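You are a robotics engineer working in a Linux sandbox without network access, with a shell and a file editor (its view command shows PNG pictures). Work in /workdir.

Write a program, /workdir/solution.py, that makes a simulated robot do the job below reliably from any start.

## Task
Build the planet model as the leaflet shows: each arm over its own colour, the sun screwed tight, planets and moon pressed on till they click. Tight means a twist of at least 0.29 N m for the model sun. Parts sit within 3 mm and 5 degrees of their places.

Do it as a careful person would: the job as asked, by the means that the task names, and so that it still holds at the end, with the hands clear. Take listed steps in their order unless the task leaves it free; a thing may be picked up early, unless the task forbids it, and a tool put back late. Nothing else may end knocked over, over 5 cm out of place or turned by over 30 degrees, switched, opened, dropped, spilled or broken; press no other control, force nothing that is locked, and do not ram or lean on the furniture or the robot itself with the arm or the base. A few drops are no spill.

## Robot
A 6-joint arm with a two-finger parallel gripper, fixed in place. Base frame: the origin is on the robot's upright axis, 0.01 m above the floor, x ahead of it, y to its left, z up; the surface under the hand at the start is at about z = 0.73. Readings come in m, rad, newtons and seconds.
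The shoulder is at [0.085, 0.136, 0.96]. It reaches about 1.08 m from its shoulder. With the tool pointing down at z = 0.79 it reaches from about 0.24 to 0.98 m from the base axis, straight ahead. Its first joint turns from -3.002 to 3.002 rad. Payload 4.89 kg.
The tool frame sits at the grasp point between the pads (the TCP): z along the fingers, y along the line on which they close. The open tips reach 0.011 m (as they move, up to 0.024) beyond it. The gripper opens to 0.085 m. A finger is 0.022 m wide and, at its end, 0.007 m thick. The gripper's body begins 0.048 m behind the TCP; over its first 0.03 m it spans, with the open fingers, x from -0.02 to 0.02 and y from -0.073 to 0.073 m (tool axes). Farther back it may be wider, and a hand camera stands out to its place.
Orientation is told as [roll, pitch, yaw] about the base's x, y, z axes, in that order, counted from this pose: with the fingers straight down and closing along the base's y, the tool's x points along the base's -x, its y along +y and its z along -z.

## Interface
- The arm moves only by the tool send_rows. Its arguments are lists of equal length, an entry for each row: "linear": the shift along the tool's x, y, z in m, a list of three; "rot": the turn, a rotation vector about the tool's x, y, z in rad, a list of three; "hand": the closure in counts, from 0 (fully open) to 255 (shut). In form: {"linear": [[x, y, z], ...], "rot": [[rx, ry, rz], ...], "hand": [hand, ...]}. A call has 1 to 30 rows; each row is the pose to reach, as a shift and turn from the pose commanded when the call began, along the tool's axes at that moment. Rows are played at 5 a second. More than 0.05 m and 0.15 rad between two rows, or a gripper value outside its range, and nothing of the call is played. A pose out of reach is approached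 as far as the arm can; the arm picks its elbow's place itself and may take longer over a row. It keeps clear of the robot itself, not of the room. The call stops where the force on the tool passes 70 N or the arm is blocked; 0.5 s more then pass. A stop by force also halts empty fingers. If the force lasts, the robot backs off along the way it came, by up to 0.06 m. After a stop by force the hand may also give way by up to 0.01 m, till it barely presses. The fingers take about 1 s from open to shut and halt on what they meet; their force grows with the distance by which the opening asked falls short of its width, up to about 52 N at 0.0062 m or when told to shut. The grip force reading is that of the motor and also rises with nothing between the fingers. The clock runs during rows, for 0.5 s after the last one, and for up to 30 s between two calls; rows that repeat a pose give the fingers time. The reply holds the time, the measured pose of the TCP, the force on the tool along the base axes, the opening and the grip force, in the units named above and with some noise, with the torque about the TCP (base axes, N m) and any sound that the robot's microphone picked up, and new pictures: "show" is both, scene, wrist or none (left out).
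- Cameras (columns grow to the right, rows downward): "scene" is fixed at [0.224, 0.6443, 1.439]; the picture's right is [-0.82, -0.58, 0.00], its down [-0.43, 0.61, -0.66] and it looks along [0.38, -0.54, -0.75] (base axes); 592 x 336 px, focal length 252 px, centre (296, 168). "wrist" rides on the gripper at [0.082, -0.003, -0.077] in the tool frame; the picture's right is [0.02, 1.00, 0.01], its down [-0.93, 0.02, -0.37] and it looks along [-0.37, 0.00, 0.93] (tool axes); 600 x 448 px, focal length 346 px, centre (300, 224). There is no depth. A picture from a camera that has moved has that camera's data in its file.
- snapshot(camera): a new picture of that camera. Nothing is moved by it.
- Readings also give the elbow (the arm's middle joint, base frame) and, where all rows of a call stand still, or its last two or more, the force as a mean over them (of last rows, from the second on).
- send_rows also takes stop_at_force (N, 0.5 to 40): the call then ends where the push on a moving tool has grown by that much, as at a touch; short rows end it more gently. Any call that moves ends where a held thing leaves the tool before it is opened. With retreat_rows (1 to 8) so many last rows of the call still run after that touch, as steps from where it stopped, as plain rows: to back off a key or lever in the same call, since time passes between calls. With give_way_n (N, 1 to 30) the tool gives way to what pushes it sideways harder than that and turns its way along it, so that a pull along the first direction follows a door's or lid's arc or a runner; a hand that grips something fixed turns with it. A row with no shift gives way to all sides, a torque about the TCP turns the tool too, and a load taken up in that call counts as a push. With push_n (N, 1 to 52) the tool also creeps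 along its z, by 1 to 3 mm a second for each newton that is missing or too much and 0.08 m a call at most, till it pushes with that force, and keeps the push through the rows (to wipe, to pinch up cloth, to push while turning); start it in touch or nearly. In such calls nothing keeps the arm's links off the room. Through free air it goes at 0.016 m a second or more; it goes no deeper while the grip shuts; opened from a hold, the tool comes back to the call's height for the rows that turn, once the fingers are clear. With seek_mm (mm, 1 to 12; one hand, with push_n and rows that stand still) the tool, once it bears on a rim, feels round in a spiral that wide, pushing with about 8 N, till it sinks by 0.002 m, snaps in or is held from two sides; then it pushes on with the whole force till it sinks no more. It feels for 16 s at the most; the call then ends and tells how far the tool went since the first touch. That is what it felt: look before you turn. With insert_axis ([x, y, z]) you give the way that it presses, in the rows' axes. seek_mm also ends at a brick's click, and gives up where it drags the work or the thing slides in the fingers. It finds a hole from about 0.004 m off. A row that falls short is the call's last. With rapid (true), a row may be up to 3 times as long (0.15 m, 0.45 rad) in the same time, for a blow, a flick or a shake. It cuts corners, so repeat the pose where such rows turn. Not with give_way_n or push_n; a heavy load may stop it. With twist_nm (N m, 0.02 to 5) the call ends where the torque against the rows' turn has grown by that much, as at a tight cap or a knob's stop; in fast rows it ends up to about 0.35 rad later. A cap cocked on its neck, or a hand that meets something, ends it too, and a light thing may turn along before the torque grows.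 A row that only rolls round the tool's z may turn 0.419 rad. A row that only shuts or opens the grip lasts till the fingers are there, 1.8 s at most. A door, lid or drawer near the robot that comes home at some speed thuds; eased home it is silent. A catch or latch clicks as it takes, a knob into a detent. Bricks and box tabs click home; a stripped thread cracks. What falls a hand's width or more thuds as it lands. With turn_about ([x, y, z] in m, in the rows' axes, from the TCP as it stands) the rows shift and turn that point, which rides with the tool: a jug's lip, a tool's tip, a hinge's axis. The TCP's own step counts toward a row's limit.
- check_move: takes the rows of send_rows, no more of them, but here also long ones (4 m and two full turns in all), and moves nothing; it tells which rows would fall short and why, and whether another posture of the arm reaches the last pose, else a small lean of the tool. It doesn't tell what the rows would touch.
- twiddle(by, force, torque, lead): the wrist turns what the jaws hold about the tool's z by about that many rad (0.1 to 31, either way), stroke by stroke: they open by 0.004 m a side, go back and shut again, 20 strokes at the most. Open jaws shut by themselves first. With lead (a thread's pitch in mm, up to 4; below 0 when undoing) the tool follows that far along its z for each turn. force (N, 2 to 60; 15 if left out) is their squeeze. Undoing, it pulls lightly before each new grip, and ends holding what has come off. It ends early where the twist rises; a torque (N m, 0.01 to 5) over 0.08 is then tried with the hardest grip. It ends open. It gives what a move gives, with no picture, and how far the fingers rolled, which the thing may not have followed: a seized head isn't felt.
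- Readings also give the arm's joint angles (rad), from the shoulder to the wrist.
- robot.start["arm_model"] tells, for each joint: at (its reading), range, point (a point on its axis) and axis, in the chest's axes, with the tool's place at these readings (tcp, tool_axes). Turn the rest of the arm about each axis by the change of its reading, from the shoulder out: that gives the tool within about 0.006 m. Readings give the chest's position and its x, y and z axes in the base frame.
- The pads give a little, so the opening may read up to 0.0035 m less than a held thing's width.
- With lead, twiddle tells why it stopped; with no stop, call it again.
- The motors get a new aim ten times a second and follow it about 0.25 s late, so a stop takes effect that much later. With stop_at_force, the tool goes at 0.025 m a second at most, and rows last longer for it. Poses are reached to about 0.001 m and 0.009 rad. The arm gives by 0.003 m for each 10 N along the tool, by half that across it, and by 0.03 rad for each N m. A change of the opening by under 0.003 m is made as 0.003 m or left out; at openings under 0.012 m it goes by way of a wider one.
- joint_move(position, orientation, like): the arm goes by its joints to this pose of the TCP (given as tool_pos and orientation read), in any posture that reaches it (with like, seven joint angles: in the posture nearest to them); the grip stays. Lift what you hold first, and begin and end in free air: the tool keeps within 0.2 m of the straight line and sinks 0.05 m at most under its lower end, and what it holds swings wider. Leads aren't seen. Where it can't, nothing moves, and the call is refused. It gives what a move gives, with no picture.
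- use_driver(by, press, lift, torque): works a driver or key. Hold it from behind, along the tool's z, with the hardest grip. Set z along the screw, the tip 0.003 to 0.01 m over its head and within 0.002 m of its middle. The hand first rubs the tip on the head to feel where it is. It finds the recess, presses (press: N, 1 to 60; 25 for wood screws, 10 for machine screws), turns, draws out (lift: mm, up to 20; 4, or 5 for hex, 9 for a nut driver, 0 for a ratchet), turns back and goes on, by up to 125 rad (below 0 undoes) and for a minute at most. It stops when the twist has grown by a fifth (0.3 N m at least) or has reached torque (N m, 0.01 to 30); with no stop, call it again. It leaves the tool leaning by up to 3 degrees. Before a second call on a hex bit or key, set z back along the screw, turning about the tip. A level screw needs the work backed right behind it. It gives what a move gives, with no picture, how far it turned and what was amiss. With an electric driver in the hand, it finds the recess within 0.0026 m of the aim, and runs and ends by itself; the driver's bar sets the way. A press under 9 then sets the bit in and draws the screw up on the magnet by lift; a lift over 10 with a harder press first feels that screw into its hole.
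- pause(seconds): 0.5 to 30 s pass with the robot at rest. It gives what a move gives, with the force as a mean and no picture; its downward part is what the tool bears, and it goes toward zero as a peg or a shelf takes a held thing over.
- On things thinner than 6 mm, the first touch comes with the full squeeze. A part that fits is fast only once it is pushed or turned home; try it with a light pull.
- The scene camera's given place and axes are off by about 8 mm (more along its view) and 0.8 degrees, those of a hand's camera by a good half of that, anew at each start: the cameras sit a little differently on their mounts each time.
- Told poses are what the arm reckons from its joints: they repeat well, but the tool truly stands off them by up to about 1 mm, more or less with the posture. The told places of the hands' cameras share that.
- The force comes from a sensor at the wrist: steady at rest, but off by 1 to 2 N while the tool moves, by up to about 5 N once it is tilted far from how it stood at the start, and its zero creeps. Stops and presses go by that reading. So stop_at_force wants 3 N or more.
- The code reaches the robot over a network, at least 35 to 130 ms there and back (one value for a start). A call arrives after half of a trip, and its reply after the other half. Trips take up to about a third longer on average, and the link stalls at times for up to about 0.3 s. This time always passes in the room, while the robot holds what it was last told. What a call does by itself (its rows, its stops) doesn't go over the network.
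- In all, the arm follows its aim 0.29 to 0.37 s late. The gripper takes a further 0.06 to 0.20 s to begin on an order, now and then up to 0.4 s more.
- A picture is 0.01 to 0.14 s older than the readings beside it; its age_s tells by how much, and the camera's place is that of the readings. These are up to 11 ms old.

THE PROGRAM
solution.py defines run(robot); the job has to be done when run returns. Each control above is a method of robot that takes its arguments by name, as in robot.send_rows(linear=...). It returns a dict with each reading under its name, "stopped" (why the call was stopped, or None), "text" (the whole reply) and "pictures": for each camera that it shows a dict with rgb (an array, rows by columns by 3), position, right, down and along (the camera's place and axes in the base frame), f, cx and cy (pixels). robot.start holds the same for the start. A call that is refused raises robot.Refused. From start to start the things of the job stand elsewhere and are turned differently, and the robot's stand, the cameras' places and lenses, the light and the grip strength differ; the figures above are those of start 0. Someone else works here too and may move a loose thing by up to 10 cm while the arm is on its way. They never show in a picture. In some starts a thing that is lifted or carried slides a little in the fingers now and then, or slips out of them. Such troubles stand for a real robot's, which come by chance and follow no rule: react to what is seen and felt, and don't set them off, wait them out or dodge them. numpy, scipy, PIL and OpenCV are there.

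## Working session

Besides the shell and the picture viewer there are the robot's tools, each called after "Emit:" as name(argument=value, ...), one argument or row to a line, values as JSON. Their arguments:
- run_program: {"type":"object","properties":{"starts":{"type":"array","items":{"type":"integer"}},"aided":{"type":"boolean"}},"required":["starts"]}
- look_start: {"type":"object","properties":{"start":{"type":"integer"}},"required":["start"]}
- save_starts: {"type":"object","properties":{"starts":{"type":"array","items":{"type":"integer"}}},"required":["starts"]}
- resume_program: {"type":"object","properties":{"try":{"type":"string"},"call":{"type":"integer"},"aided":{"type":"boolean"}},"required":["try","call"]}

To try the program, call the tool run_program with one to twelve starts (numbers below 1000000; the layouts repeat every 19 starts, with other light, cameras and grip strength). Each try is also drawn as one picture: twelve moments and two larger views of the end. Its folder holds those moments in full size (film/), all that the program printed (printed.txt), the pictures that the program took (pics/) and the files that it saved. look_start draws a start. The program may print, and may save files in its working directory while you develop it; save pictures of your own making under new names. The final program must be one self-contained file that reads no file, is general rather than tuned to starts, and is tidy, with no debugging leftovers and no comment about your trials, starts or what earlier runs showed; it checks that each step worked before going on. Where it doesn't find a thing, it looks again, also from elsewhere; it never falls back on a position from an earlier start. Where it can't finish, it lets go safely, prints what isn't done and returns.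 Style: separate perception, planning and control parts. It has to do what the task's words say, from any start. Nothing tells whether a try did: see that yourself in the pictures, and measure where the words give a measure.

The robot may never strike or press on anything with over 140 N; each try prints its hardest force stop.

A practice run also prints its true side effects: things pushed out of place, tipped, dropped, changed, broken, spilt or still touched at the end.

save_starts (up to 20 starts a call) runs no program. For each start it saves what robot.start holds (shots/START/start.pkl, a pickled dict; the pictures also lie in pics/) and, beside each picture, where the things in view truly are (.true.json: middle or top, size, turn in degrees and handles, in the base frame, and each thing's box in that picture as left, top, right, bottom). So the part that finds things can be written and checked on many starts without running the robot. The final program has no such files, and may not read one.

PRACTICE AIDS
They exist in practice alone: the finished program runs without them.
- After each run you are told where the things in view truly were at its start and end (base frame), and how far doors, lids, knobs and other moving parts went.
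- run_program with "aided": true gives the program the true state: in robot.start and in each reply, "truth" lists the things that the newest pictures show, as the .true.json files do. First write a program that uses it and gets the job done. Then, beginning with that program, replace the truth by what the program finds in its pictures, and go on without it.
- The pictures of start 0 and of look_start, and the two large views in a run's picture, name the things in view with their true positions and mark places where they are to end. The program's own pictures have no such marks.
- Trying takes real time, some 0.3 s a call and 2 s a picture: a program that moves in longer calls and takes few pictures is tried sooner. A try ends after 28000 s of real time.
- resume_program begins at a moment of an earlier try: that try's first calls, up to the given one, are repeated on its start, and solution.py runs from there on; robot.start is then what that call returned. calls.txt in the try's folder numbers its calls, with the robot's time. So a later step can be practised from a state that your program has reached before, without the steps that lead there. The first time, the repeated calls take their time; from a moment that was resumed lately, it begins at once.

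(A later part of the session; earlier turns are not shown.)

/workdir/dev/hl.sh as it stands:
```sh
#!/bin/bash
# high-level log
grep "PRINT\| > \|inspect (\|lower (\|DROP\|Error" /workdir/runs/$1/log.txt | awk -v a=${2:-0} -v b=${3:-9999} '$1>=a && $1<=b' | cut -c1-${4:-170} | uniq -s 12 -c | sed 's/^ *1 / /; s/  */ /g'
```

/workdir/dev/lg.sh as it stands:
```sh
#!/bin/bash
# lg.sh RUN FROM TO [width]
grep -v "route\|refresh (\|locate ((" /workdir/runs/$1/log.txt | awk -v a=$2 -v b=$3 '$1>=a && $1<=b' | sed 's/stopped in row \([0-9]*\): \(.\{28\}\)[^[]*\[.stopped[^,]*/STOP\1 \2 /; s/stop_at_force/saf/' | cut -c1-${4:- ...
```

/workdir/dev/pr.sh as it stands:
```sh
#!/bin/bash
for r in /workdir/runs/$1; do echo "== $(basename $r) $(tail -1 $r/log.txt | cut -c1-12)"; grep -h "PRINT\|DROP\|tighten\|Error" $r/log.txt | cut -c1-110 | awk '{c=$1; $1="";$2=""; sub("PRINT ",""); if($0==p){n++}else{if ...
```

Emit:
run_program(
  starts=[56,57,58,59,60,61,62,63,64,65,66,67],
  aided=false,
)

```text
start 56: the program ran to its end; ended at 2038 s after 954 calls; force stops 1, the hardest at 72 N; side effects: none; picture: runs/033_start56/film.png
truly, at the start (base frame, m): planet stand middle [0.701, 0.302, 0.832], turned 105.0 degrees; planet arm middle [0.849, 0.623, 0.77], turned -63.0 degrees; planet arm middle [0.728, 0.56, 0.77], turned 84.0 degrees; planet arm middle [0.772, 0.536, 0.77], turned 94.0 degrees; planet arm middle [0.67, 0.533, 0.77], turned -76.0 degrees; planet arm middle [0.619, 0.518, 0.77], turned 103.0 degrees; planet arm middle [0.641, -0.048, 0.77], turned 112.0 degrees; planet arm middle [0.54, 0.564, 0.77], turned 46.0 degrees; planet arm middle [0.57, 0.032, 0.77], turned 21.0 degrees; brass sleeve middle [0.527, 0.465, 0.764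], turned -34.0 degrees; planet neptune middle [0.678, -0.121, 0.768], turned -59.0 degrees; planet uranus middle [0.649, -0.216, 0.769], turned 67.0 degrees; planet saturn middle [0.568, -0.068, 0.771], turned -45.0 degrees; planet jupiter middle [0.547, 0.136, 0.775], turned 104.0 degrees; planet mars middle [0.802, -0.197, 0.765], turned 129.0 degrees; planet earth middle [0.901, 0.177, 0.757], turned -149.0 degrees
truly, at the end (base frame, m): planet stand middle [0.696, 0.308, 0.832], turned 102.0 degrees; planet arm middle [0.648, 0.232, 0.795], turned -122.0 degrees; planet arm middle [0.629, 0.35, 0.807], turned 148.0 degrees; planet arm middle [0.763, 0.323, 0.819], turned 13.0 degrees; planet arm middle [0.641, 0.295, 0.831], turned -167.0 degrees; planet arm middle [0.706, 0.263, 0.843], turned -77.0 degrees; planet arm middle [0.7, 0.346, 0.855], turned 102.0 degrees; planet arm middle [0.72, 0.293, 0.867], turned -33.0 degrees; planet arm middle [0.707, 0.324, 0.879], turned 57.0 degrees; brass sleeve middle [0.696, 0.308, 0.885], turned -78.0 degrees; planet neptune middle [0.595, 0.149, 0.816], turned -62.0 degrees; planet uranus middle [0.554, 0.398, 0.829], turned 64.0 degrees; planet saturn middle [0.84, 0.34, 0.843], turned -44.0 degrees; planet jupiter middle [0.576, 0.281, 0.858], turned 101.0 degrees; planet mars middle [0.718, 0.209, 0.86], turned 127.0 degrees; planet earth middle [0.678, 0.389, 0.874], turned 89.0 degrees

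start 57: the program ran to its end; ended at 1315 s after 611 calls; force stops 0; side effects: none; picture: runs/033_start57/film.png
truly, at the start (base frame, m): planet stand middle [0.684, 0.265, 0.814], turned -140.0 degrees; planet arm middle [0.754, 0.571, 0.753], turned 88.0 degrees; planet arm middle [0.868, 0.542, 0.753], turned -83.0 degrees; planet arm middle [0.797, 0.581, 0.753], turned 97.0 degrees; planet arm middle [0.676, 0.568, 0.753], turned 105.0 degrees; planet arm middle [0.617, 0.588, 0.753], turned 74.0 degrees; planet arm middle [0.639, 0.046, 0.753], turned -174.0 degrees; planet arm middle [0.515, 0.206, 0.744], turned 113.0 degrees; brass sleeve middle [0.542, 0.273, 0.748], turned -33.0 degrees; planet neptune middle [0.838, -0.039, 0.76], turned -90.0 degrees; planet uranus middle [0.829, -0.132, 0.753], turned 93.0 degrees; planet saturn middle [0.675, -0.074, 0.755], turned 154.0 degrees; planet jupiter middle [0.558, 0.083, 0.758], turned -77.0 degrees; planet mars middle [0.665, -0.136, 0.748], turned -13.0 degrees; planet earth middle [0.9, 0.095, 0.742], turned -103.0 degrees; planet venus middle [0.641, -0.188, 0.741], turned -28.0 degrees
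truly, at the end (base frame, m): planet stand middle [0.684, 0.265, 0.814], turned -140.0 degrees; planet arm middle [0.771, 0.256, 0.778], turned -5.0 degrees; planet arm middle [0.676, 0.187, 0.79], turned -95.0 degrees; planet arm middle [0.641, 0.317, 0.802], turned 130.0 degrees; planet arm middle [0.719, 0.222, 0.813], turned -50.0 degrees; planet arm middle [0.718, 0.293, 0.825], turned 40.0 degrees; planet arm middle [0.649, 0.251, 0.837], turned -141.0 degrees; planet arm middle [0.687, 0.292, 0.848], turned 84.0 degrees; planet arm middle [0.664, 0.267, 0.86], turned 174.0 degrees; brass sleeve middle [0.684, 0.265, 0.866], turned -51.0 degrees; planet neptune middle [0.868, 0.247, 0.799], turned -95.0 degrees; planet uranus middle [0.668, 0.1, 0.811], turned 87.0 degrees; planet saturn middle [0.591, 0.376, 0.825], turned 146.0 degrees; planet jupiter middle [0.761, 0.172, 0.84], turned -82.0 degrees; planet mars middle [0.76, 0.328, 0.842], turned -3.0 degrees; planet earth middle [0.62, 0.213, 0.856], turned 177.0 degrees

start 58: the program ran to its end; ended at 1539 s after 715 calls; force stops 0; side effects: none; picture: runs/033_start58/film.png
truly, at the start (base frame, m): planet stand middle [0.639, -0.289, 0.811], turned 32.0 degrees; planet arm middle [0.981, -0.255, 0.754], turned 61.0 degrees; planet arm middle [0.905, -0.169, 0.754], turned 54.0 degrees; planet arm middle [0.945, -0.188, 0.754], turned 54.0 degrees; planet arm middle [0.811, -0.125, 0.754], turned -162.0 degrees; planet arm middle [0.859, 0.016, 0.754], turned 81.0 degrees; planet arm middle [0.413, -0.428, 0.754], turned -134.0 degrees; planet arm middle [0.794, -0.079, 0.754], turned 1.0 degrees; planet arm middle [0.537, -0.387, 0.754], turned -125.0 degrees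; brass sleeve middle [0.824, -0.231, 0.748], turned -13.0 degrees; planet neptune middle [0.388, -0.691, 0.744], turned -76.0 degrees; planet uranus middle [0.453, -0.547, 0.753], turned -29.0 degrees; planet saturn middle [0.339, -0.65, 0.747], turned 63.0 degrees; planet jupiter middle [0.594, -0.445, 0.758], turned -24.0 degrees; planet mars middle [0.383, -0.577, 0.749], turned -33.0 degrees; planet earth middle [0.708, -0.529, 0.751], turned 0.0 degrees
truly, at the end (base frame, m): planet stand middle [0.639, -0.29, 0.811], turned 31.0 degrees; planet arm middle [0.559, -0.27, 0.778], turned 166.0 degrees; planet arm middle [0.657, -0.218, 0.789], turned 76.0 degrees; planet arm middle [0.672, -0.345, 0.8], turned -59.0 degrees; planet arm middle [0.612, -0.245, 0.811], turned 121.0 degrees; planet arm middle [0.603, -0.312, 0.822], turned -149.0 degrees; planet arm middle [0.674, -0.282, 0.833], turned 31.0 degrees; planet arm middle [0.633, -0.315, 0.844], turned -104.0 degrees; planet arm middle [0.657, -0.295, 0.855], turned -14.0 degrees; brass sleeve middle [0.639, -0.29, 0.861], turned -59.0 degrees; planet neptune middle [0.469, -0.247, 0.797], turned -59.0 degrees; planet uranus middle [0.678, -0.138, 0.809], turned -28.0 degrees; planet saturn middle [0.71, -0.408, 0.822], turned 64.0 degrees; planet jupiter middle [0.58, -0.191, 0.836], turned -22.0 degrees; planet mars middle [0.558, -0.339, 0.838], turned -32.0 degrees; planet earth middle [0.706, -0.25, 0.851], turned -59.0 degrees

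start 59: the program ran to its end; ended at 1212 s after 567 calls; force stops 0; side effects: none; picture: runs/033_start59/film.png
truly, at the start (base frame, m): planet stand middle [0.664, 0.255, 0.818], turned -83.0 degrees; planet arm middle [0.811, 0.525, 0.76], turned 87.0 degrees; planet arm middle [0.704, 0.539, 0.76], turned 84.0 degrees; planet arm middle [0.74, 0.535, 0.76], turned 90.0 degrees; planet arm middle [0.639, 0.527, 0.76], turned 85.0 degrees; planet arm middle [0.565, 0.593, 0.76], turned -96.0 degrees; planet arm middle [0.69, 0.092, 0.76], turned -109.0 degrees; planet arm middle [0.492, 0.564, 0.759], turned -4.0 degrees; planet arm middle [0.467, 0.026, 0.752], turned -124.0 degrees; brass sleeve middle [0.668, 0.365, 0.755], turned -109.0 degrees; planet neptune middle [0.743, -0.088, 0.759], turned 178.0 degrees; planet uranus middle [0.583, -0.049, 0.76], turned -41.0 degrees; planet saturn middle [0.634, -0.22, 0.754], turned 111.0 degrees; planet jupiter middle [0.476, 0.181, 0.757], turned 155.0 degrees; planet mars middle [0.538, -0.213, 0.748], turned -33.0 degrees; planet earth middle [0.839, -0.203, 0.749], turned -78.0 degrees
truly, at the end (base frame, m): planet stand middle [0.664, 0.254, 0.818], turned -83.0 degrees; planet arm middle [0.715, 0.32, 0.784], turned 52.0 degrees; planet arm middle [0.722, 0.209, 0.795], turned -38.0 degrees; planet arm middle [0.601, 0.247, 0.806], turned -173.0 degrees; planet arm middle [0.716, 0.261, 0.817], turned 7.0 degrees; planet arm middle [0.659, 0.297, 0.829], turned 97.0 degrees; planet arm middle [0.657, 0.219, 0.84], turned -83.0 degrees; planet arm middle [0.644, 0.271, 0.851], turned 142.0 degrees; planet arm middle [0.653, 0.24, 0.862], turned -128.0 degrees; brass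 sleeve middle [0.664, 0.254, 0.868], turned -174.0 degrees; planet neptune middle [0.772, 0.393, 0.804], turned -176.0 degrees; planet uranus middle [0.788, 0.157, 0.815], turned -34.0 degrees; planet saturn middle [0.528, 0.238, 0.829], turned 117.0 degrees; planet jupiter middle [0.778, 0.268, 0.843], turned 162.0 degrees; planet mars middle [0.653, 0.348, 0.845], turned -26.0 degrees; planet earth middle [0.673, 0.177, 0.858], turned 49.0 degrees

start 60: the program ran to its end; ended at 1230 s after 552 calls; force stops 0; side effects: none; picture: runs/033_start60/film.png
truly, at the start (base frame, m): planet stand middle [0.604, 0.197, 0.82], turned 144.0 degrees; planet arm middle [0.796, 0.544, 0.759], turned 97.0 degrees; planet arm middle [0.676, 0.546, 0.759], turned -83.0 degrees; planet arm middle [0.749, 0.525, 0.759], turned -71.0 degrees; planet arm middle [0.624, 0.549, 0.759], turned -80.0 degrees; planet arm middle [0.581, 0.514, 0.759], turned 96.0 degrees; planet arm middle [0.581, -0.068, 0.759], turned 1.0 degrees; planet arm middle [0.475, 0.557, 0.756], turned 128.0 degrees; planet arm middle [0.735, 0.041, 0.759], turned -65.0 degrees; brass sleeve middle [0.6, 0.401, 0.753], turned 113.0 degrees; planet neptune middle [0.886, -0.198, 0.758], turned -109.0 degrees; planet uranus middle [0.715, -0.218, 0.758], turned 4.0 degrees; planet saturn middle [0.721, -0.122, 0.761], turned -157.0 degrees; planet jupiter middle [0.582, 0.048, 0.764], turned -126.0 degrees; planet mars middle [0.651, -0.125, 0.754], turned -87.0 degrees; planet earth middle [0.892, 0.196, 0.747], turned 133.0 degrees
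truly, at the end (base frame, m): planet stand middle [0.606, 0.197, 0.82], turned 145.0 degrees; planet arm middle [0.621, 0.11, 0.784], turned -80.0 degrees; planet arm middle [0.529, 0.184, 0.796], turned -170.0 degrees; planet arm middle [0.645, 0.252, 0.808], turned 55.0 degrees; planet arm middle [0.573, 0.152, 0.819], turned -125.0 degrees; planet arm middle [0.643, 0.171, 0.831], turned -35.0 degrees; planet arm middle [0.583, 0.228, 0.843], turned 144.0 degrees; planet arm middle [0.633, 0.201, 0.855], turned 9.0 degrees; planet arm middle [0.603, 0.216, 0.866], turned 99.0 degrees; brass sleeve middle [0.606, 0.197, 0.873], turned 144.0 degrees; planet neptune middle [0.637, 0.014, 0.805], turned -116.0 degrees; planet uranus middle [0.442, 0.169, 0.817], turned 13.0 degrees; planet saturn middle [0.69, 0.315, 0.831], turned -156.0 degrees; planet jupiter middle [0.535, 0.098, 0.846], turned -131.0 degrees; planet mars middle [0.687, 0.14, 0.848], turned -92.0 degrees; planet earth middle [0.539, 0.245, 0.862], turned 142.0 degrees

start 61: the program ran to its end; ended at 1486 s after 681 calls; force stops 0; side effects: none; picture: runs/033_start61/film.png
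truly, at the start (base frame, m): planet stand middle [0.657, -0.242, 0.824], turned -148.0 degrees; planet arm middle [0.965, -0.096, 0.762], turned 47.0 degrees; planet arm middle [1.049, -0.126, 0.762], turned 59.0 degrees; planet arm middle [1.011, -0.111, 0.762], turned 49.0 degrees; planet arm middle [0.937, -0.046, 0.762], turned 47.0 degrees; planet arm middle [0.902, 0.051, 0.762], turned 152.0 degrees; planet arm middle [0.502, -0.439, 0.762], turned -97.0 degrees; planet arm middle [0.837, 0.025, 0.762], turned -174.0 degrees; planet arm middle [0.483, -0.325, 0.762], turned -166.0 degrees; brass sleeve middle [0.834, -0.115, 0.757], turned -43.0 degrees; planet neptune middle [0.636, -0.581, 0.761], turned -110.0 degrees; planet uranus middle [0.359, -0.649, 0.752], turned 149.0 degrees; planet saturn middle [0.541, -0.587, 0.764], turned -32.0 degrees; planet jupiter middle [0.629, -0.433, 0.767], turned 8.0 degrees; planet mars middle [0.401, -0.566, 0.758], turned 36.0 degrees; planet earth middle [0.741, -0.467, 0.76], turned 45.0 degrees
truly, at the end (base frame, m): planet stand middle [0.659, -0.242, 0.824], turned -149.0 degrees; planet arm middle [0.744, -0.264, 0.788], turned -14.0 degrees; planet arm middle [0.639, -0.318, 0.8], turned -104.0 degrees; planet arm middle [0.624, -0.184, 0.811], turned 121.0 degrees; planet arm middle [0.687, -0.291, 0.823], turned -59.0 degrees; planet arm middle [0.697, -0.219, 0.835], turned 31.0 degrees; planet arm middle [0.622, -0.251, 0.847], turned -150.0 degrees; planet arm middle [0.666, -0.216, 0.858], turned 75.0 degrees; planet arm middle [0.64, -0.237, 0.87], turned 165.0 degrees; brass sleeve middle [0.659, -0.242, 0.876], turned -59.0 degrees; planet neptune middle [0.839, -0.288, 0.809], turned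 -109.0 degrees; planet uranus middle [0.617, -0.404, 0.821], turned 155.0 degrees; planet saturn middle [0.584, -0.117, 0.835], turned -40.0 degrees; planet jupiter middle [0.721, -0.347, 0.85], turned -83.0 degrees; planet mars middle [0.745, -0.192, 0.852], turned 36.0 degrees; planet earth middle [0.588, -0.284, 0.866], turned 76.0 degrees

start 62: the program ran to its end; ended at 1360 s after 640 calls; force stops 0; side effects: none; picture: runs/033_start62/film.png
truly, at the start (base frame, m): planet stand middle [0.721, 0.19, 0.831], turned -86.0 degrees; planet arm middle [0.951, 0.483, 0.768], turned 16.0 degrees; planet arm middle [0.76, 0.478, 0.771], turned 92.0 degrees; planet arm middle [0.814, 0.44, 0.771], turned -91.0 degrees; planet arm middle [0.723, 0.466, 0.771], turned 86.0 degrees; planet arm middle [0.661, 0.504, 0.771], turned -121.0 degrees; planet arm middle [0.671, -0.002, 0.771], turned -78.0 degrees; planet arm middle [0.573, 0.485, 0.77], turned 62.0 degrees; planet arm middle [0.589, 0.095, 0.771], turned -50.0 degrees; brass sleeve middle [0.726, 0.335, 0.765], turned -19.0 degrees; planet neptune middle [0.621, -0.167, 0.769], turned -8.0 degrees; planet uranus middle [0.82, -0.235, 0.77], turned 124.0 degrees; planet saturn middle [0.793, -0.132, 0.772], turned 78.0 degrees; planet jupiter middle [0.602, 0.182, 0.775], turned 132.0 degrees; planet mars middle [0.737, -0.26, 0.766], turned -120.0 degrees; planet earth middle [0.903, 0.084, 0.759], turned -160.0 degrees
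truly, at the end (base frame, m): planet stand middle [0.722, 0.189, 0.831], turned -88.0 degrees; planet arm middle [0.782, 0.252, 0.796], turned 47.0 degrees; planet arm middle [0.779, 0.136, 0.807], turned -43.0 degrees; planet arm middle [0.656, 0.187, 0.819], turned -178.0 degrees; planet arm middle [0.778, 0.191, 0.83], turned 2.0 degrees; planet arm middle [0.721, 0.233, 0.842], turned 92.0 degrees; planet arm middle [0.712, 0.153, 0.854], turned -88.0 degrees; planet arm middle [0.703, 0.207, 0.865], turned 137.0 degrees; planet arm middle [0.709, 0.175, 0.877], turned -133.0 degrees; brass sleeve middle [0.722, 0.189, 0.883], turned 1.0 degrees; planet neptune middle [0.848, 0.323, 0.816], turned -6.0 degrees; planet uranus middle [0.842, 0.076, 0.828], turned 127.0 degrees; planet saturn middle [0.579, 0.184, 0.842], turned 80.0 degrees; planet jupiter middle [0.842, 0.193, 0.857], turned -133.0 degrees; planet mars middle [0.719, 0.287, 0.859], turned -133.0 degrees; planet earth middle [0.725, 0.108, 0.872], turned -158.0 degrees

start 63: the program ran to its end; ended at 1316 s after 610 calls; force stops 0; side effects: none; picture: runs/033_start63/film.png
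truly, at the start (base frame, m): planet stand middle [0.452, 0.582, 0.816], turned 35.0 degrees; planet arm middle [0.354, 0.845, 0.754], turned -49.0 degrees; planet arm middle [0.32, 0.818, 0.754], turned 125.0 degrees; planet arm middle [0.296, 0.763, 0.754], turned 128.0 degrees; planet arm middle [0.224, 0.75, 0.754], turned -44.0 degrees; planet arm middle [0.207, 0.68, 0.754], turned 102.0 degrees; planet arm middle [0.585, 0.294, 0.754], turned -104.0 degrees; planet arm middle [0.16, 0.627, 0.754], turned 136.0 degrees; planet arm middle [0.344, 0.462, 0.754], turned -158.0 degrees; brass sleeve middle [0.174, 0.559, 0.74], turned -124.0 degrees; planet neptune middle [0.882, 0.198, 0.743], turned -168.0 degrees; planet uranus middle [0.754, 0.26, 0.754], turned 7.0 degrees; planet saturn middle [0.83, 0.345, 0.764], turned 70.0 degrees; planet jupiter middle [0.413, 0.417, 0.759], turned -15.0 degrees; planet earth middle [0.69, 0.539, 0.752], turned 75.0 degrees; planet venus middle [0.799, 0.41, 0.751], turned 55.0 degrees
truly, at the end (base frame, m): planet stand middle [0.453, 0.582, 0.816], turned 35.0 degrees; planet arm middle [0.365, 0.598, 0.78], turned 170.0 degrees; planet arm middle [0.467, 0.66, 0.792], turned 80.0 degrees; planet arm middle [0.491, 0.527, 0.803], turned -55.0 degrees; planet arm middle [0.421, 0.628, 0.815], turned 125.0 degrees; planet arm middle [0.415, 0.556, 0.827], turned -145.0 degrees; planet arm middle [0.489, 0.593, 0.839], turned 35.0 degrees; planet arm middle [0.447, 0.555, 0.85], turned -100.0 degrees; planet arm middle [0.472, 0.579, 0.862], turned -10.0 degrees; brass sleeve middle [0.452, 0.582, 0.869], turned -146.0 degrees; planet neptune middle [0.269, 0.615, 0.8], turned -130.0 degrees; planet uranus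 middle [0.482, 0.747, 0.813], turned 42.0 degrees; planet saturn middle [0.536, 0.463, 0.827], turned 75.0 degrees; planet jupiter middle [0.383, 0.683, 0.842], turned -10.0 degrees; planet mars middle [0.37, 0.525, 0.844], turned -5.0 degrees; planet earth middle [0.52, 0.63, 0.858], turned 110.0 degrees

start 64: the program ran to its end; ended at 1425 s after 647 calls; force stops 0; side effects: none; picture: runs/033_start64/film.png
truly, at the start (base frame, m): planet stand middle [0.605, 0.225, 0.821], turned 126.0 degrees; planet arm middle [0.873, 0.541, 0.761], turned -110.0 degrees; planet arm middle [0.758, 0.517, 0.764], turned -81.0 degrees; planet arm middle [0.709, 0.476, 0.764], turned -81.0 degrees; planet arm middle [0.653, 0.509, 0.764], turned -83.0 degrees; planet arm middle [0.605, 0.51, 0.764], turned 95.0 degrees; planet arm middle [0.623, -0.06, 0.764], turned -57.0 degrees; planet arm middle [0.548, 0.553, 0.764], turned 28.0 degrees; planet arm middle [0.553, 0.005, 0.764], turned 89.0 degrees; brass sleeve middle [0.538, 0.38, 0.759], turned 62.0 degrees; planet neptune middle [0.797, -0.096, 0.762], turned -43.0 degrees; planet uranus middle [0.714, -0.241, 0.755], turned 12.0 degrees; planet saturn middle [0.839, -0.217, 0.757], turned -47.0 degrees; planet jupiter middle [0.595, 0.054, 0.768], turned -126.0 degrees; planet mars middle [0.622, -0.239, 0.751], turned -46.0 degrees; planet earth middle [0.809, 0.272, 0.761], turned -133.0 degrees
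truly, at the end (base frame, m): planet stand middle [0.605, 0.225, 0.821], turned 121.0 degrees; planet arm middle [0.585, 0.144, 0.788], turned -104.0 degrees; planet arm middle [0.533, 0.243, 0.799], turned 166.0 degrees; planet arm middle [0.66, 0.258, 0.81], turned 31.0 degrees; planet arm middle [0.56, 0.197, 0.821], turned -149.0 degrees; planet arm middle [0.627, 0.188, 0.832], turned -59.0 degrees; planet arm middle [0.597, 0.26, 0.843], turned 121.0 degrees; planet arm middle [0.63, 0.218, 0.854], turned -14.0 degrees; planet arm middle [0.61, 0.243, 0.865], turned 76.0 degrees; planet neptune middle [0.563, 0.054, 0.807], turned 107.0 degrees; planet uranus middle [0.453, 0.263, 0.819], turned 13.0 degrees; planet saturn middle [0.723, 0.295, 0.832], turned -31.0 degrees; planet jupiter middle [0.507, 0.165, 0.846], turned 145.0 degrees; planet mars middle [0.654, 0.144, 0.848], turned -30.0 degrees; planet earth middle [0.565, 0.291, 0.861], turned -72.0 degrees; planet venus middle [0.664, 0.209, 0.872], turned -22.0 degrees

start 65: the program ran to its end; ended at 1476 s after 676 calls; force stops 0; side effects: none; picture: runs/033_start65/film.png
truly, at the start (base frame, m): planet stand middle [0.633, 0.088, 0.831], turned 98.0 degrees; planet arm middle [0.801, 0.338, 0.771], turned 89.0 degrees; planet arm middle [0.705, 0.41, 0.771], turned 88.0 degrees; planet arm middle [0.757, 0.427, 0.771], turned -105.0 degrees; planet arm middle [0.666, 0.422, 0.771], turned 79.0 degrees; planet arm middle [0.589, 0.39, 0.771], turned 79.0 degrees; planet arm middle [0.56, -0.137, 0.771], turned 109.0 degrees; planet arm middle [0.547, 0.448, 0.771], turned 111.0 degrees; planet arm middle [0.631, -0.091, 0.771], turned -158.0 degrees; brass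 sleeve middle [0.523, 0.221, 0.766], turned 126.0 degrees; planet neptune middle [0.8, -0.179, 0.77], turned -37.0 degrees; planet uranus middle [0.498, -0.186, 0.771], turned 133.0 degrees; planet saturn middle [0.766, -0.288, 0.772], turned 6.0 degrees; planet jupiter middle [0.579, -0.052, 0.776], turned 177.0 degrees; planet mars middle [0.659, -0.194, 0.767], turned 106.0 degrees; planet earth middle [0.835, -0.114, 0.76], turned 101.0 degrees
truly, at the end (base frame, m): planet stand middle [0.633, 0.087, 0.831], turned 94.0 degrees; planet arm middle [0.576, 0.022, 0.796], turned -131.0 degrees; planet arm middle [0.575, 0.137, 0.808], turned 139.0 degrees; planet arm middle [0.699, 0.092, 0.819], turned 4.0 degrees; planet arm middle [0.578, 0.083, 0.831], turned -176.0 degrees; planet arm middle [0.636, 0.043, 0.842], turned -86.0 degrees; planet arm middle [0.642, 0.123, 0.854], turned 94.0 degrees; planet arm middle [0.653, 0.069, 0.865], turned -41.0 degrees; planet arm middle [0.645, 0.101, 0.877], turned 49.0 degrees; brass sleeve middle [0.633, 0.087, 0.883], turned 93.0 degrees; planet neptune middle [0.514, -0.051, 0.816], turned -33.0 degrees; planet uranus middle [0.509, 0.194, 0.828], turned 151.0 degrees; planet saturn middle [0.774, 0.098, 0.842], turned 4.0 degrees; planet jupiter middle [0.514, 0.078, 0.857], turned -179.0 degrees; planet mars middle [0.64, -0.011, 0.859], turned 140.0 degrees; planet earth middle [0.627, 0.167, 0.872], turned -120.0 degrees

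start 66: the program ran to its end; ended at 1401 s after 621 calls; force stops 0; side effects: none; picture: runs/033_start66/film.png
truly, at the start (base frame, m): planet stand middle [0.669, 0.156, 0.815], turned -118.0 degrees; planet arm middle [0.863, 0.484, 0.756], turned 102.0 degrees; planet arm middle [0.773, 0.497, 0.756], turned 79.0 degrees; planet arm middle [0.824, 0.501, 0.756], turned 94.0 degrees; planet arm middle [0.71, 0.495, 0.756], turned 100.0 degrees; planet arm middle [0.588, 0.592, 0.756], turned -141.0 degrees; planet arm middle [0.661, -0.035, 0.756], turned -66.0 degrees; planet arm middle [0.63, 0.482, 0.756], turned -3.0 degrees; planet arm middle [0.601, -0.062, 0.756], turned 126.0 degrees; planet neptune middle [0.814, -0.115, 0.753], turned -66.0 degrees; planet uranus middle [0.653, -0.222, 0.755], turned -28.0 degrees; planet saturn middle [0.839, -0.242, 0.747], turned -164.0 degrees; planet jupiter middle [0.738, 0.008, 0.76], turned -148.0 degrees; planet mars middle [0.773, -0.088, 0.751], turned -50.0 degrees; planet venus middle [0.716, -0.246, 0.744], turned 39.0 degrees; planet mercury middle [0.888, -0.225, 0.742], turned 72.0 degrees
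truly, at the end (base frame, m): planet stand middle [0.669, 0.155, 0.815], turned -119.0 degrees; planet arm middle [0.752, 0.179, 0.78], turned 16.0 degrees; planet arm middle [0.69, 0.082, 0.792], turned -74.0 degrees; planet arm middle [0.611, 0.187, 0.803], turned 151.0 degrees; planet arm middle [0.717, 0.129, 0.815], turned -29.0 degrees; planet arm middle [0.691, 0.193, 0.826], turned 61.0 degrees; planet arm middle [0.642, 0.13, 0.838], turned -119.0 degrees; planet arm middle [0.662, 0.181, 0.849], turned 106.0 degrees; planet arm middle [0.651, 0.15, 0.86], turned -164.0 degrees; brass sleeve middle [0.669, 0.155, 0.867], turned -29.0 degrees; planet uranus middle [0.713, -0.001, 0.812], turned -27.0 degrees; planet saturn middle [0.545, 0.224, 0.826], turned -163.0 degrees; planet jupiter middle [0.773, 0.097, 0.841], turned -55.0 degrees; planet mars middle [0.717, 0.24, 0.843], turned -50.0 degrees; planet earth middle [0.63, 0.085, 0.856], turned -164.0 degrees; planet venus middle [0.652, 0.216, 0.867], turned 41.0 degrees

start 67: the program ran to its end; ended at 1884 s after 915 calls; force stops 0; side effects: pl venus arm on the floor; picture: runs/033_start67/film.png
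truly, at the start (base frame, m): planet stand middle [0.593, 0.198, 0.811], turned 141.0 degrees; planet arm middle [0.871, 0.519, 0.753], turned 63.0 degrees; planet arm middle [0.73, 0.441, 0.753], turned 87.0 degrees; planet arm middle [0.789, 0.426, 0.753], turned 106.0 degrees; planet arm middle [0.637, 0.528, 0.753], turned -174.0 degrees; planet arm middle [0.639, 0.444, 0.753], turned 166.0 degrees; planet arm middle [0.677, 0.007, 0.753], turned 14.0 degrees; planet arm middle [0.552, 0.456, 0.753], turned 41.0 degrees; planet arm middle [0.552, -0.08, 0.753], turned -9.0 degrees; brass sleeve middle [0.51, 0.349, 0.739], turned 171.0 degrees; planet neptune middle [0.744, -0.271, 0.752], turned -94.0 degrees; planet uranus middle [0.786, -0.27, 0.752], turned -79.0 degrees; planet saturn middle [0.667, -0.314, 0.745], turned -98.0 degrees; planet jupiter middle [0.557, 0.007, 0.757], turned -120.0 degrees; planet mars middle [0.602, -0.225, 0.748], turned -94.0 degrees; planet earth middle [0.755, 0.116, 0.75], turned 81.0 degrees
truly, at the end (base frame, m): planet stand middle [0.592, 0.198, 0.811], turned 141.0 degrees; planet arm middle [0.601, 0.115, 0.777], turned -84.0 degrees; planet arm middle [0.518, 0.19, 0.788], turned -174.0 degrees; planet arm middle [0.633, 0.248, 0.8], turned 51.0 degrees; planet arm middle [0.559, 0.156, 0.81], turned -129.0 degrees; planet arm middle [0.626, 0.171, 0.822], turned -38.0 degrees; planet arm middle [0.572, 0.229, 0.832], turned 141.0 degrees; planet arm middle [0.269, 0.153, 0.001], turned -152.0 degrees; planet arm middle [0.552, -0.08, 0.753], turned -9.0 degrees; brass sleeve middle [0.51, 0.349, 0.739], turned 171.0 degrees; planet neptune middle [0.744, -0.271, 0.752], turned -94.0 degrees; planet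 uranus middle [0.786, -0.27, 0.752], turned -79.0 degrees; planet saturn middle [0.667, -0.314, 0.745], turned -98.0 degrees; planet jupiter middle [0.557, 0.007, 0.757], turned -120.0 degrees; planet mars middle [0.602, -0.225, 0.748], turned -94.0 degrees; planet earth middle [0.755, 0.116, 0.75], turned 81.0 degrees
```

```bash
cd /workdir; dev/pr.sh '033*' | cut -c1-700; dev/hl.sh 033_start67 195 260 220; grep -n "70 N\|force on the tool passed\|blocked" runs/033_start56/log.txt | cut -c1-400
```

```text
== 033_start56  954 2038.4 
92 teal arm: it slipped out of the fingers; 236 red arm: it slipped out of the fingers; 413 sleeve: it doesn't go down the post; 511 tighten () -> 0.4; 744 Mercury: it doesn't click; 873 Earth: its hole doesn't find the pin; 954 The model is built, with the sun tightened to 0.40 N m.
== 033_start57  611 1315.1 
384 tighten () -> 0.41; 611 The model is built, with the sun tightened to 0.41 N m.
== 033_start58  715 1538.7 
314 tighten () -> 0.4; 438 moon: it slipped out of the fingers; 715 The model is built, with the sun tightened to 0.40 N m.
== 033_start59  567 1212.2 
344 tighten () -> 0.43; 567 The model is built, with the sun tightened to 0.43 N m.
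== 033_start60  552 1230.1 
322 tighten () -> 0.43; 552 The model is built, with the sun tightened to 0.43 N m.
== 033_start61  681 1486.1 
64 blue arm: it slipped out of the fingers; 419 tighten () -> 0.44; 681 The model is built, with the sun tightened to 0.44 N m.
== 033_start62  640 1360.2 
274 sleeve: it doesn't go down the post; 371 tighten () -> 0.42; 640 The model is built, with the sun tightened to 0.42 N m.
== 033_start63  610 1315.8 
317 tighten () -> 0.44; 610 The model is built, with the sun tightened to 0.44 N m.
== 033_start64  647 1424.6 
344 tighten () -> 0.36; 647 The model is built, with the sun tightened to 0.36 N m.
== 033_start65  676 1475.7 
374 tighten () -> 0.44; 676 The model is built, with the sun tightened to 0.44 N m.
== 033_start66  621 1401.4 
337 tighten () -> 0.42; 621 The model is built, with the sun tightened to 0.42 N m.
== 033_start67  915 1883.7 
257 yellow arm: it slipped out of the fingers; 388 yellow arm: it is nowhere to be seen x5; 915 Not done: fitting yellow arm, fitting grey arm, fitting sleeve, fitting sun, fitting Jupiter
 197 463.4 > install ( red arm)
 201 473.7 inspect ( red arm) -> <680.0 433.8 738.1 y166.3 t0.5> 2.2s 
 201 473.7 > pick ( red arm (<0.0 -0.0 25.9 y-10.0 t180.0> 0.02766 0.03966 [0. 0. 1.]))
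 215 502.6 lower ( <592.0 198.0 818.6 y-38.7 t0.0> 0.068 9 0.005) -> -0.001311 end<591.8 197.9 817.3 y-38.9 t0.1>
 219 509.0 > install ( green arm)
 225 520.5 inspect ( green arm) -> <640.6 9.6 738.2 y14.0 t0.8> 3.0s 
 225 520.5 > pick ( green arm (<-1.2 0.0 25.8 y169.9 t174.0> 0.02766 0.03966 [0. 0. 1.]))
 240 550.4 lower ( <591.9 198.2 819.1 y141.3 t0.0> 0.06752 9 0.005) -> -0.001128 end<591.9 198.5 817.9 y141.5 t0.2>
 244 556.4 > install ( yellow arm)
 248 564.0 inspect ( yellow arm) -> <532.6 437.9 738.4 y40.8 t0.3> 2.2s 
 248 564.0 > pick ( yellow arm (<4.3 0.0 23.8 y-40.2 t174.0> 0.02766 0.03966 [0. 0. 1.]))
 257 580.6 PRINT yellow arm: it slipped out of the fingers
 257 580.6 > install ( yellow arm)
1341: 743 1637.0     . 14 255 {'stop_at_force': 40} [0.7232, 0.35, 0.9138] [-0.007, 0.022, -2.225] F [-3.9, -0.7, 7.5] T -0.01 w 0.0173 stopped in row 6: the force on the tool passed its limit at 72 N (the  ['stops so far: 1, the hardest at 72 N', 'stopped in row 6: the force on the tool passed its limit at 72 N (the readings are from after the stop); the commanded pose is now the measured one']
```

```bash
cd /workdir && dev/lg.sh 033_start67 248 275 | cut -c1-330
```

```text
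 248  564.0     . 2 136 {'show': 'wrist'} [0.5399, 0.5016, 0.8259] [0.846, 0.175, 2.87] F [-1.8, -1.2, 1.1] T 0.33 w 0.0394  
 248  564.0 identify ( yellow arm (v246 v248)) -> True  0.49
 248  564.0 inspect ( yellow arm) -> <532.6 437.9 738.4 y40.8 t0.3> 2.2s 
 248  564.0 grasp ( yellow arm T1 2.597) -> (<4.3 0.0 23.8 y-40.2 t174.0> 0.02766 0.03966 [0. 0. 1.])  
 248  564.0 > pick ( yellow arm (<4.3 0.0 23.8 y-40.2 t174.0> 0.02766 0.03966 [0. 0. 1.]))
 249  567.6     . 2 136  [0.5399, 0.5016, 0.8259] [0.846, 0.175, 2.87] F [-1.6, -0.9, 1.2] T 0.31 w 0.0394  
 250  570.1     . 9 136  [0.5259, 0.4379, 0.8033] [-0.016, 0.105, -3.131] F [0.1, 0.3, 0.2] T -0.04 w 0.0391  
 251  571.2     . 2 136 {'show': 'wrist'} [0.5257, 0.438, 0.8031] [-0.014, 0.103, -3.132] F [0.1, 0.4, 0.2] T -0.04 w 0.0391  
 251  571.2 confirm (yellow arm <532.6 437.9 738.4 y40.8 t0.3> v251) -> <532.5 438.3 738.4 y40.8 t0.3>  
 252  573.8     . 9 136 {'saf': 5} [0.5253, 0.4379, 0.7609] [-0.009, 0.108, -3.131] F [-0.5, -0.4, 0.3] T -0.02 w 0.0391  
 253  575.4     . 2 255  [0.5254, 0.438, 0.7609] [-0.002, 0.103, -3.131] F [-0.2, 0.1, 0.8] T -0.03 w 0.0279  
 254  576.5     . 2 255 {'show': 'wrist'} [0.5254, 0.438, 0.7609] [-0.002, 0.103, -3.131] F [-0.2, -0.2, 0.5] T -0.03 w 0.0279  
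 254  576.5 measure_held (yellow arm <532.5 438.2 738.4 y40.8 t0.3> <525.4 438.0 760.9 y0.6 t174.1> v254 False) -> <532.5 438.2 738.4 y40.9 t0.2>  
 255  578.1     . 4 255  [0.5255, 0.4377, 0.8022] [-0.002, 0.103, -3.131] F [-0.4, -0.2, -0.4] T -0.03 w 0.0279  
 256  578.9     . 2 255  [0.5277, 0.43, 0.8021] [-0.002, 0.103, 3.133] F [-0.4, -0.1, -0.5] T -0.04 w 0.0 STOP1 the held thing left the tool 
 257  580.6     . 2 136  [0.5278, 0.4298, 0.8022] [-0.002, 0.103, 3.133] F [-0.3, 0.1, -0.2] T -0.04 w 0.0401  ['heard: thud, thud']
 257  580.6 PRINT yellow arm: it slipped out of the fingers
 257  580.6 > install ( yellow arm)
 258  581.8     . 2 136  [0.5278, 0.4296, 0.8587] [-0.003, 0.105, 3.133] F [0.2, 0.2, -0.6] T -0.05 w 0.0401  
 259  584.0     . 7 136  [0.5434, 0.1679, 0.9261] [-0.349, 0.845, 2.815] F [0.1, -0.1, -0.4] T -0.05 w 0.0401  
 260  585.2     . 2 136 {'show': 'wrist'} [0.5434, 0.1682, 0.9251] [-0.347, 0.845, 2.815] F [0.1, -0.2, -0.3] T -0.04 w 0.0401  
 260  585.2 track_stand (<591.7 198.3 738.7 y6.4 t0.0> v260) -> <591.8 198.3 738.7 y6.3 t0.0>  
 260  585.2 shows_mounted (yellow arm <591.8 198.3 830.3 y6.3 t0.0> 0 v260) -> False  
 261  587.4     . 7 136  [0.6425, 0.1596, 0.9592] [-0.165, 0.011, 2.857] F [-0.3, -0.1, 0.0] T -0.08 w 0.0401  
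 262  588.5     . 2 136 {'show': 'wrist'} [0.6426, 0.1594, 0.9591] [-0.165, 0.011, 2.855] F [-0.1, -0.2, 0.1] T -0.08 w 0.0401  
 262  588.5 track_stand (<591.8 198.3 738.7 y6.3 t0.0> v262) -> <591.9 198.3 738.7 y6.3 t0.0>  
 262  588.5 shows_mounted (yellow arm <591.9 198.3 830.3 y6.3 t0.0> 0 v262) -> False  
 263  590.9     . 8 136  [0.6115, 0.2612, 0.9509] [0.59, 0.337, -3.088] F [-0.6, -0.3, 0.5] T 0.14 w 0.0401  
 264  592.1     . 2 136 {'show': 'wrist'} [0.6116, 0.2611, 0.9507] [0.588, 0.335, -3.088] F [-0.5, -0.8, 0.6] T 0.15 w 0.0401  
 264  592.1 track_stand (<591.9 198.3 738.7 y6.3 t0.0> v264) -> <591.8 198.2 738.7 y6.3 t0.0>  
 264  592.1 shows_mounted (yellow arm <591.8 198.2 830.3 y6.3 t0.0> 0 v264) -> False  
 265  594.3     . 7 136  [0.6165, 0.2793, 0.9489] [0.805, -0.37, -2.873] F [-1.8, -1.0, 0.6] T 0.34 w 0.0401  
 266  595.4     . 2 136 {'show': 'wrist'} [0.6165, 0.2792, 0.9487] [0.805, -0.37, -2.875] F [-1.6, -1.1, 0.5] T 0.32 w 0.0401  
 267  599.9     . 18 136  [0.6324, 0.1253, 0.9498] [-0.201, -0.611, 2.576] F [0.6, -0.2, 0.0] T -0.08 w 0.0401  
 268  601.0     . 2 136 {'show': 'wrist'} [0.6325, 0.1254, 0.9498] [-0.201, -0.609, 2.576] F [0.6, -0.2, 0.3] T -0.08 w 0.0401  
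 269  604.6     . 14 136  [0.5219, 0.1399, 0.9408] [-0.57, -0.454, 1.688] F [1.2, -0.1, 0.0] T -0.04 w 0.0401  
 270  605.8     . 2 136 {'show': 'wrist'} [0.522, 0.1399, 0.9408] [-0.571, -0.455, 1.69] F [1.0, -0.5, -0.1] T -0.03 w 0.0401  
 270  605.8 locate_on_peg (yellow arm <591.8 198.2 830.3 y6.3 t0.0> 0.05233 (v266 v268 v270)) -> None 1.6s 
 271  612.0     . 19 136  [0.615, 0.5607, 0.9004] [0.321, 0.555, 0.133] F [-0.2, -1.1, 0.3] T -0.15 w 0.0401  
 272  613.1     . 2 136 {'show': 'wrist'} [0.615, 0.5607, 0.9004] [0.323, 0.555, 0.134] F [0.3, -1.2, 0.6] T -0.14 w 0.0401  
 273  615.9     . 10 136  [0.7615, 0.5156, 0.8982] [0.286, 0.618, -0.675] F [0.1, -0.4, 0.1] T -0.15 w 0.0401  
 274  617.1     . 2 136 {'show': 'wrist'} [0.7613, 0.5158, 0.8982] [0.288, 0.616, -0.673] F [0.7, -0.6, 0.0] T -0.1 w 0.0401  
 275  619.9     . 10 136  [0.8741, 0.5527, 0.9101] [0.279, 0.313, -1.475] F [0.6, -0.3, -0.6] T -0.07 w 0.0401  
```

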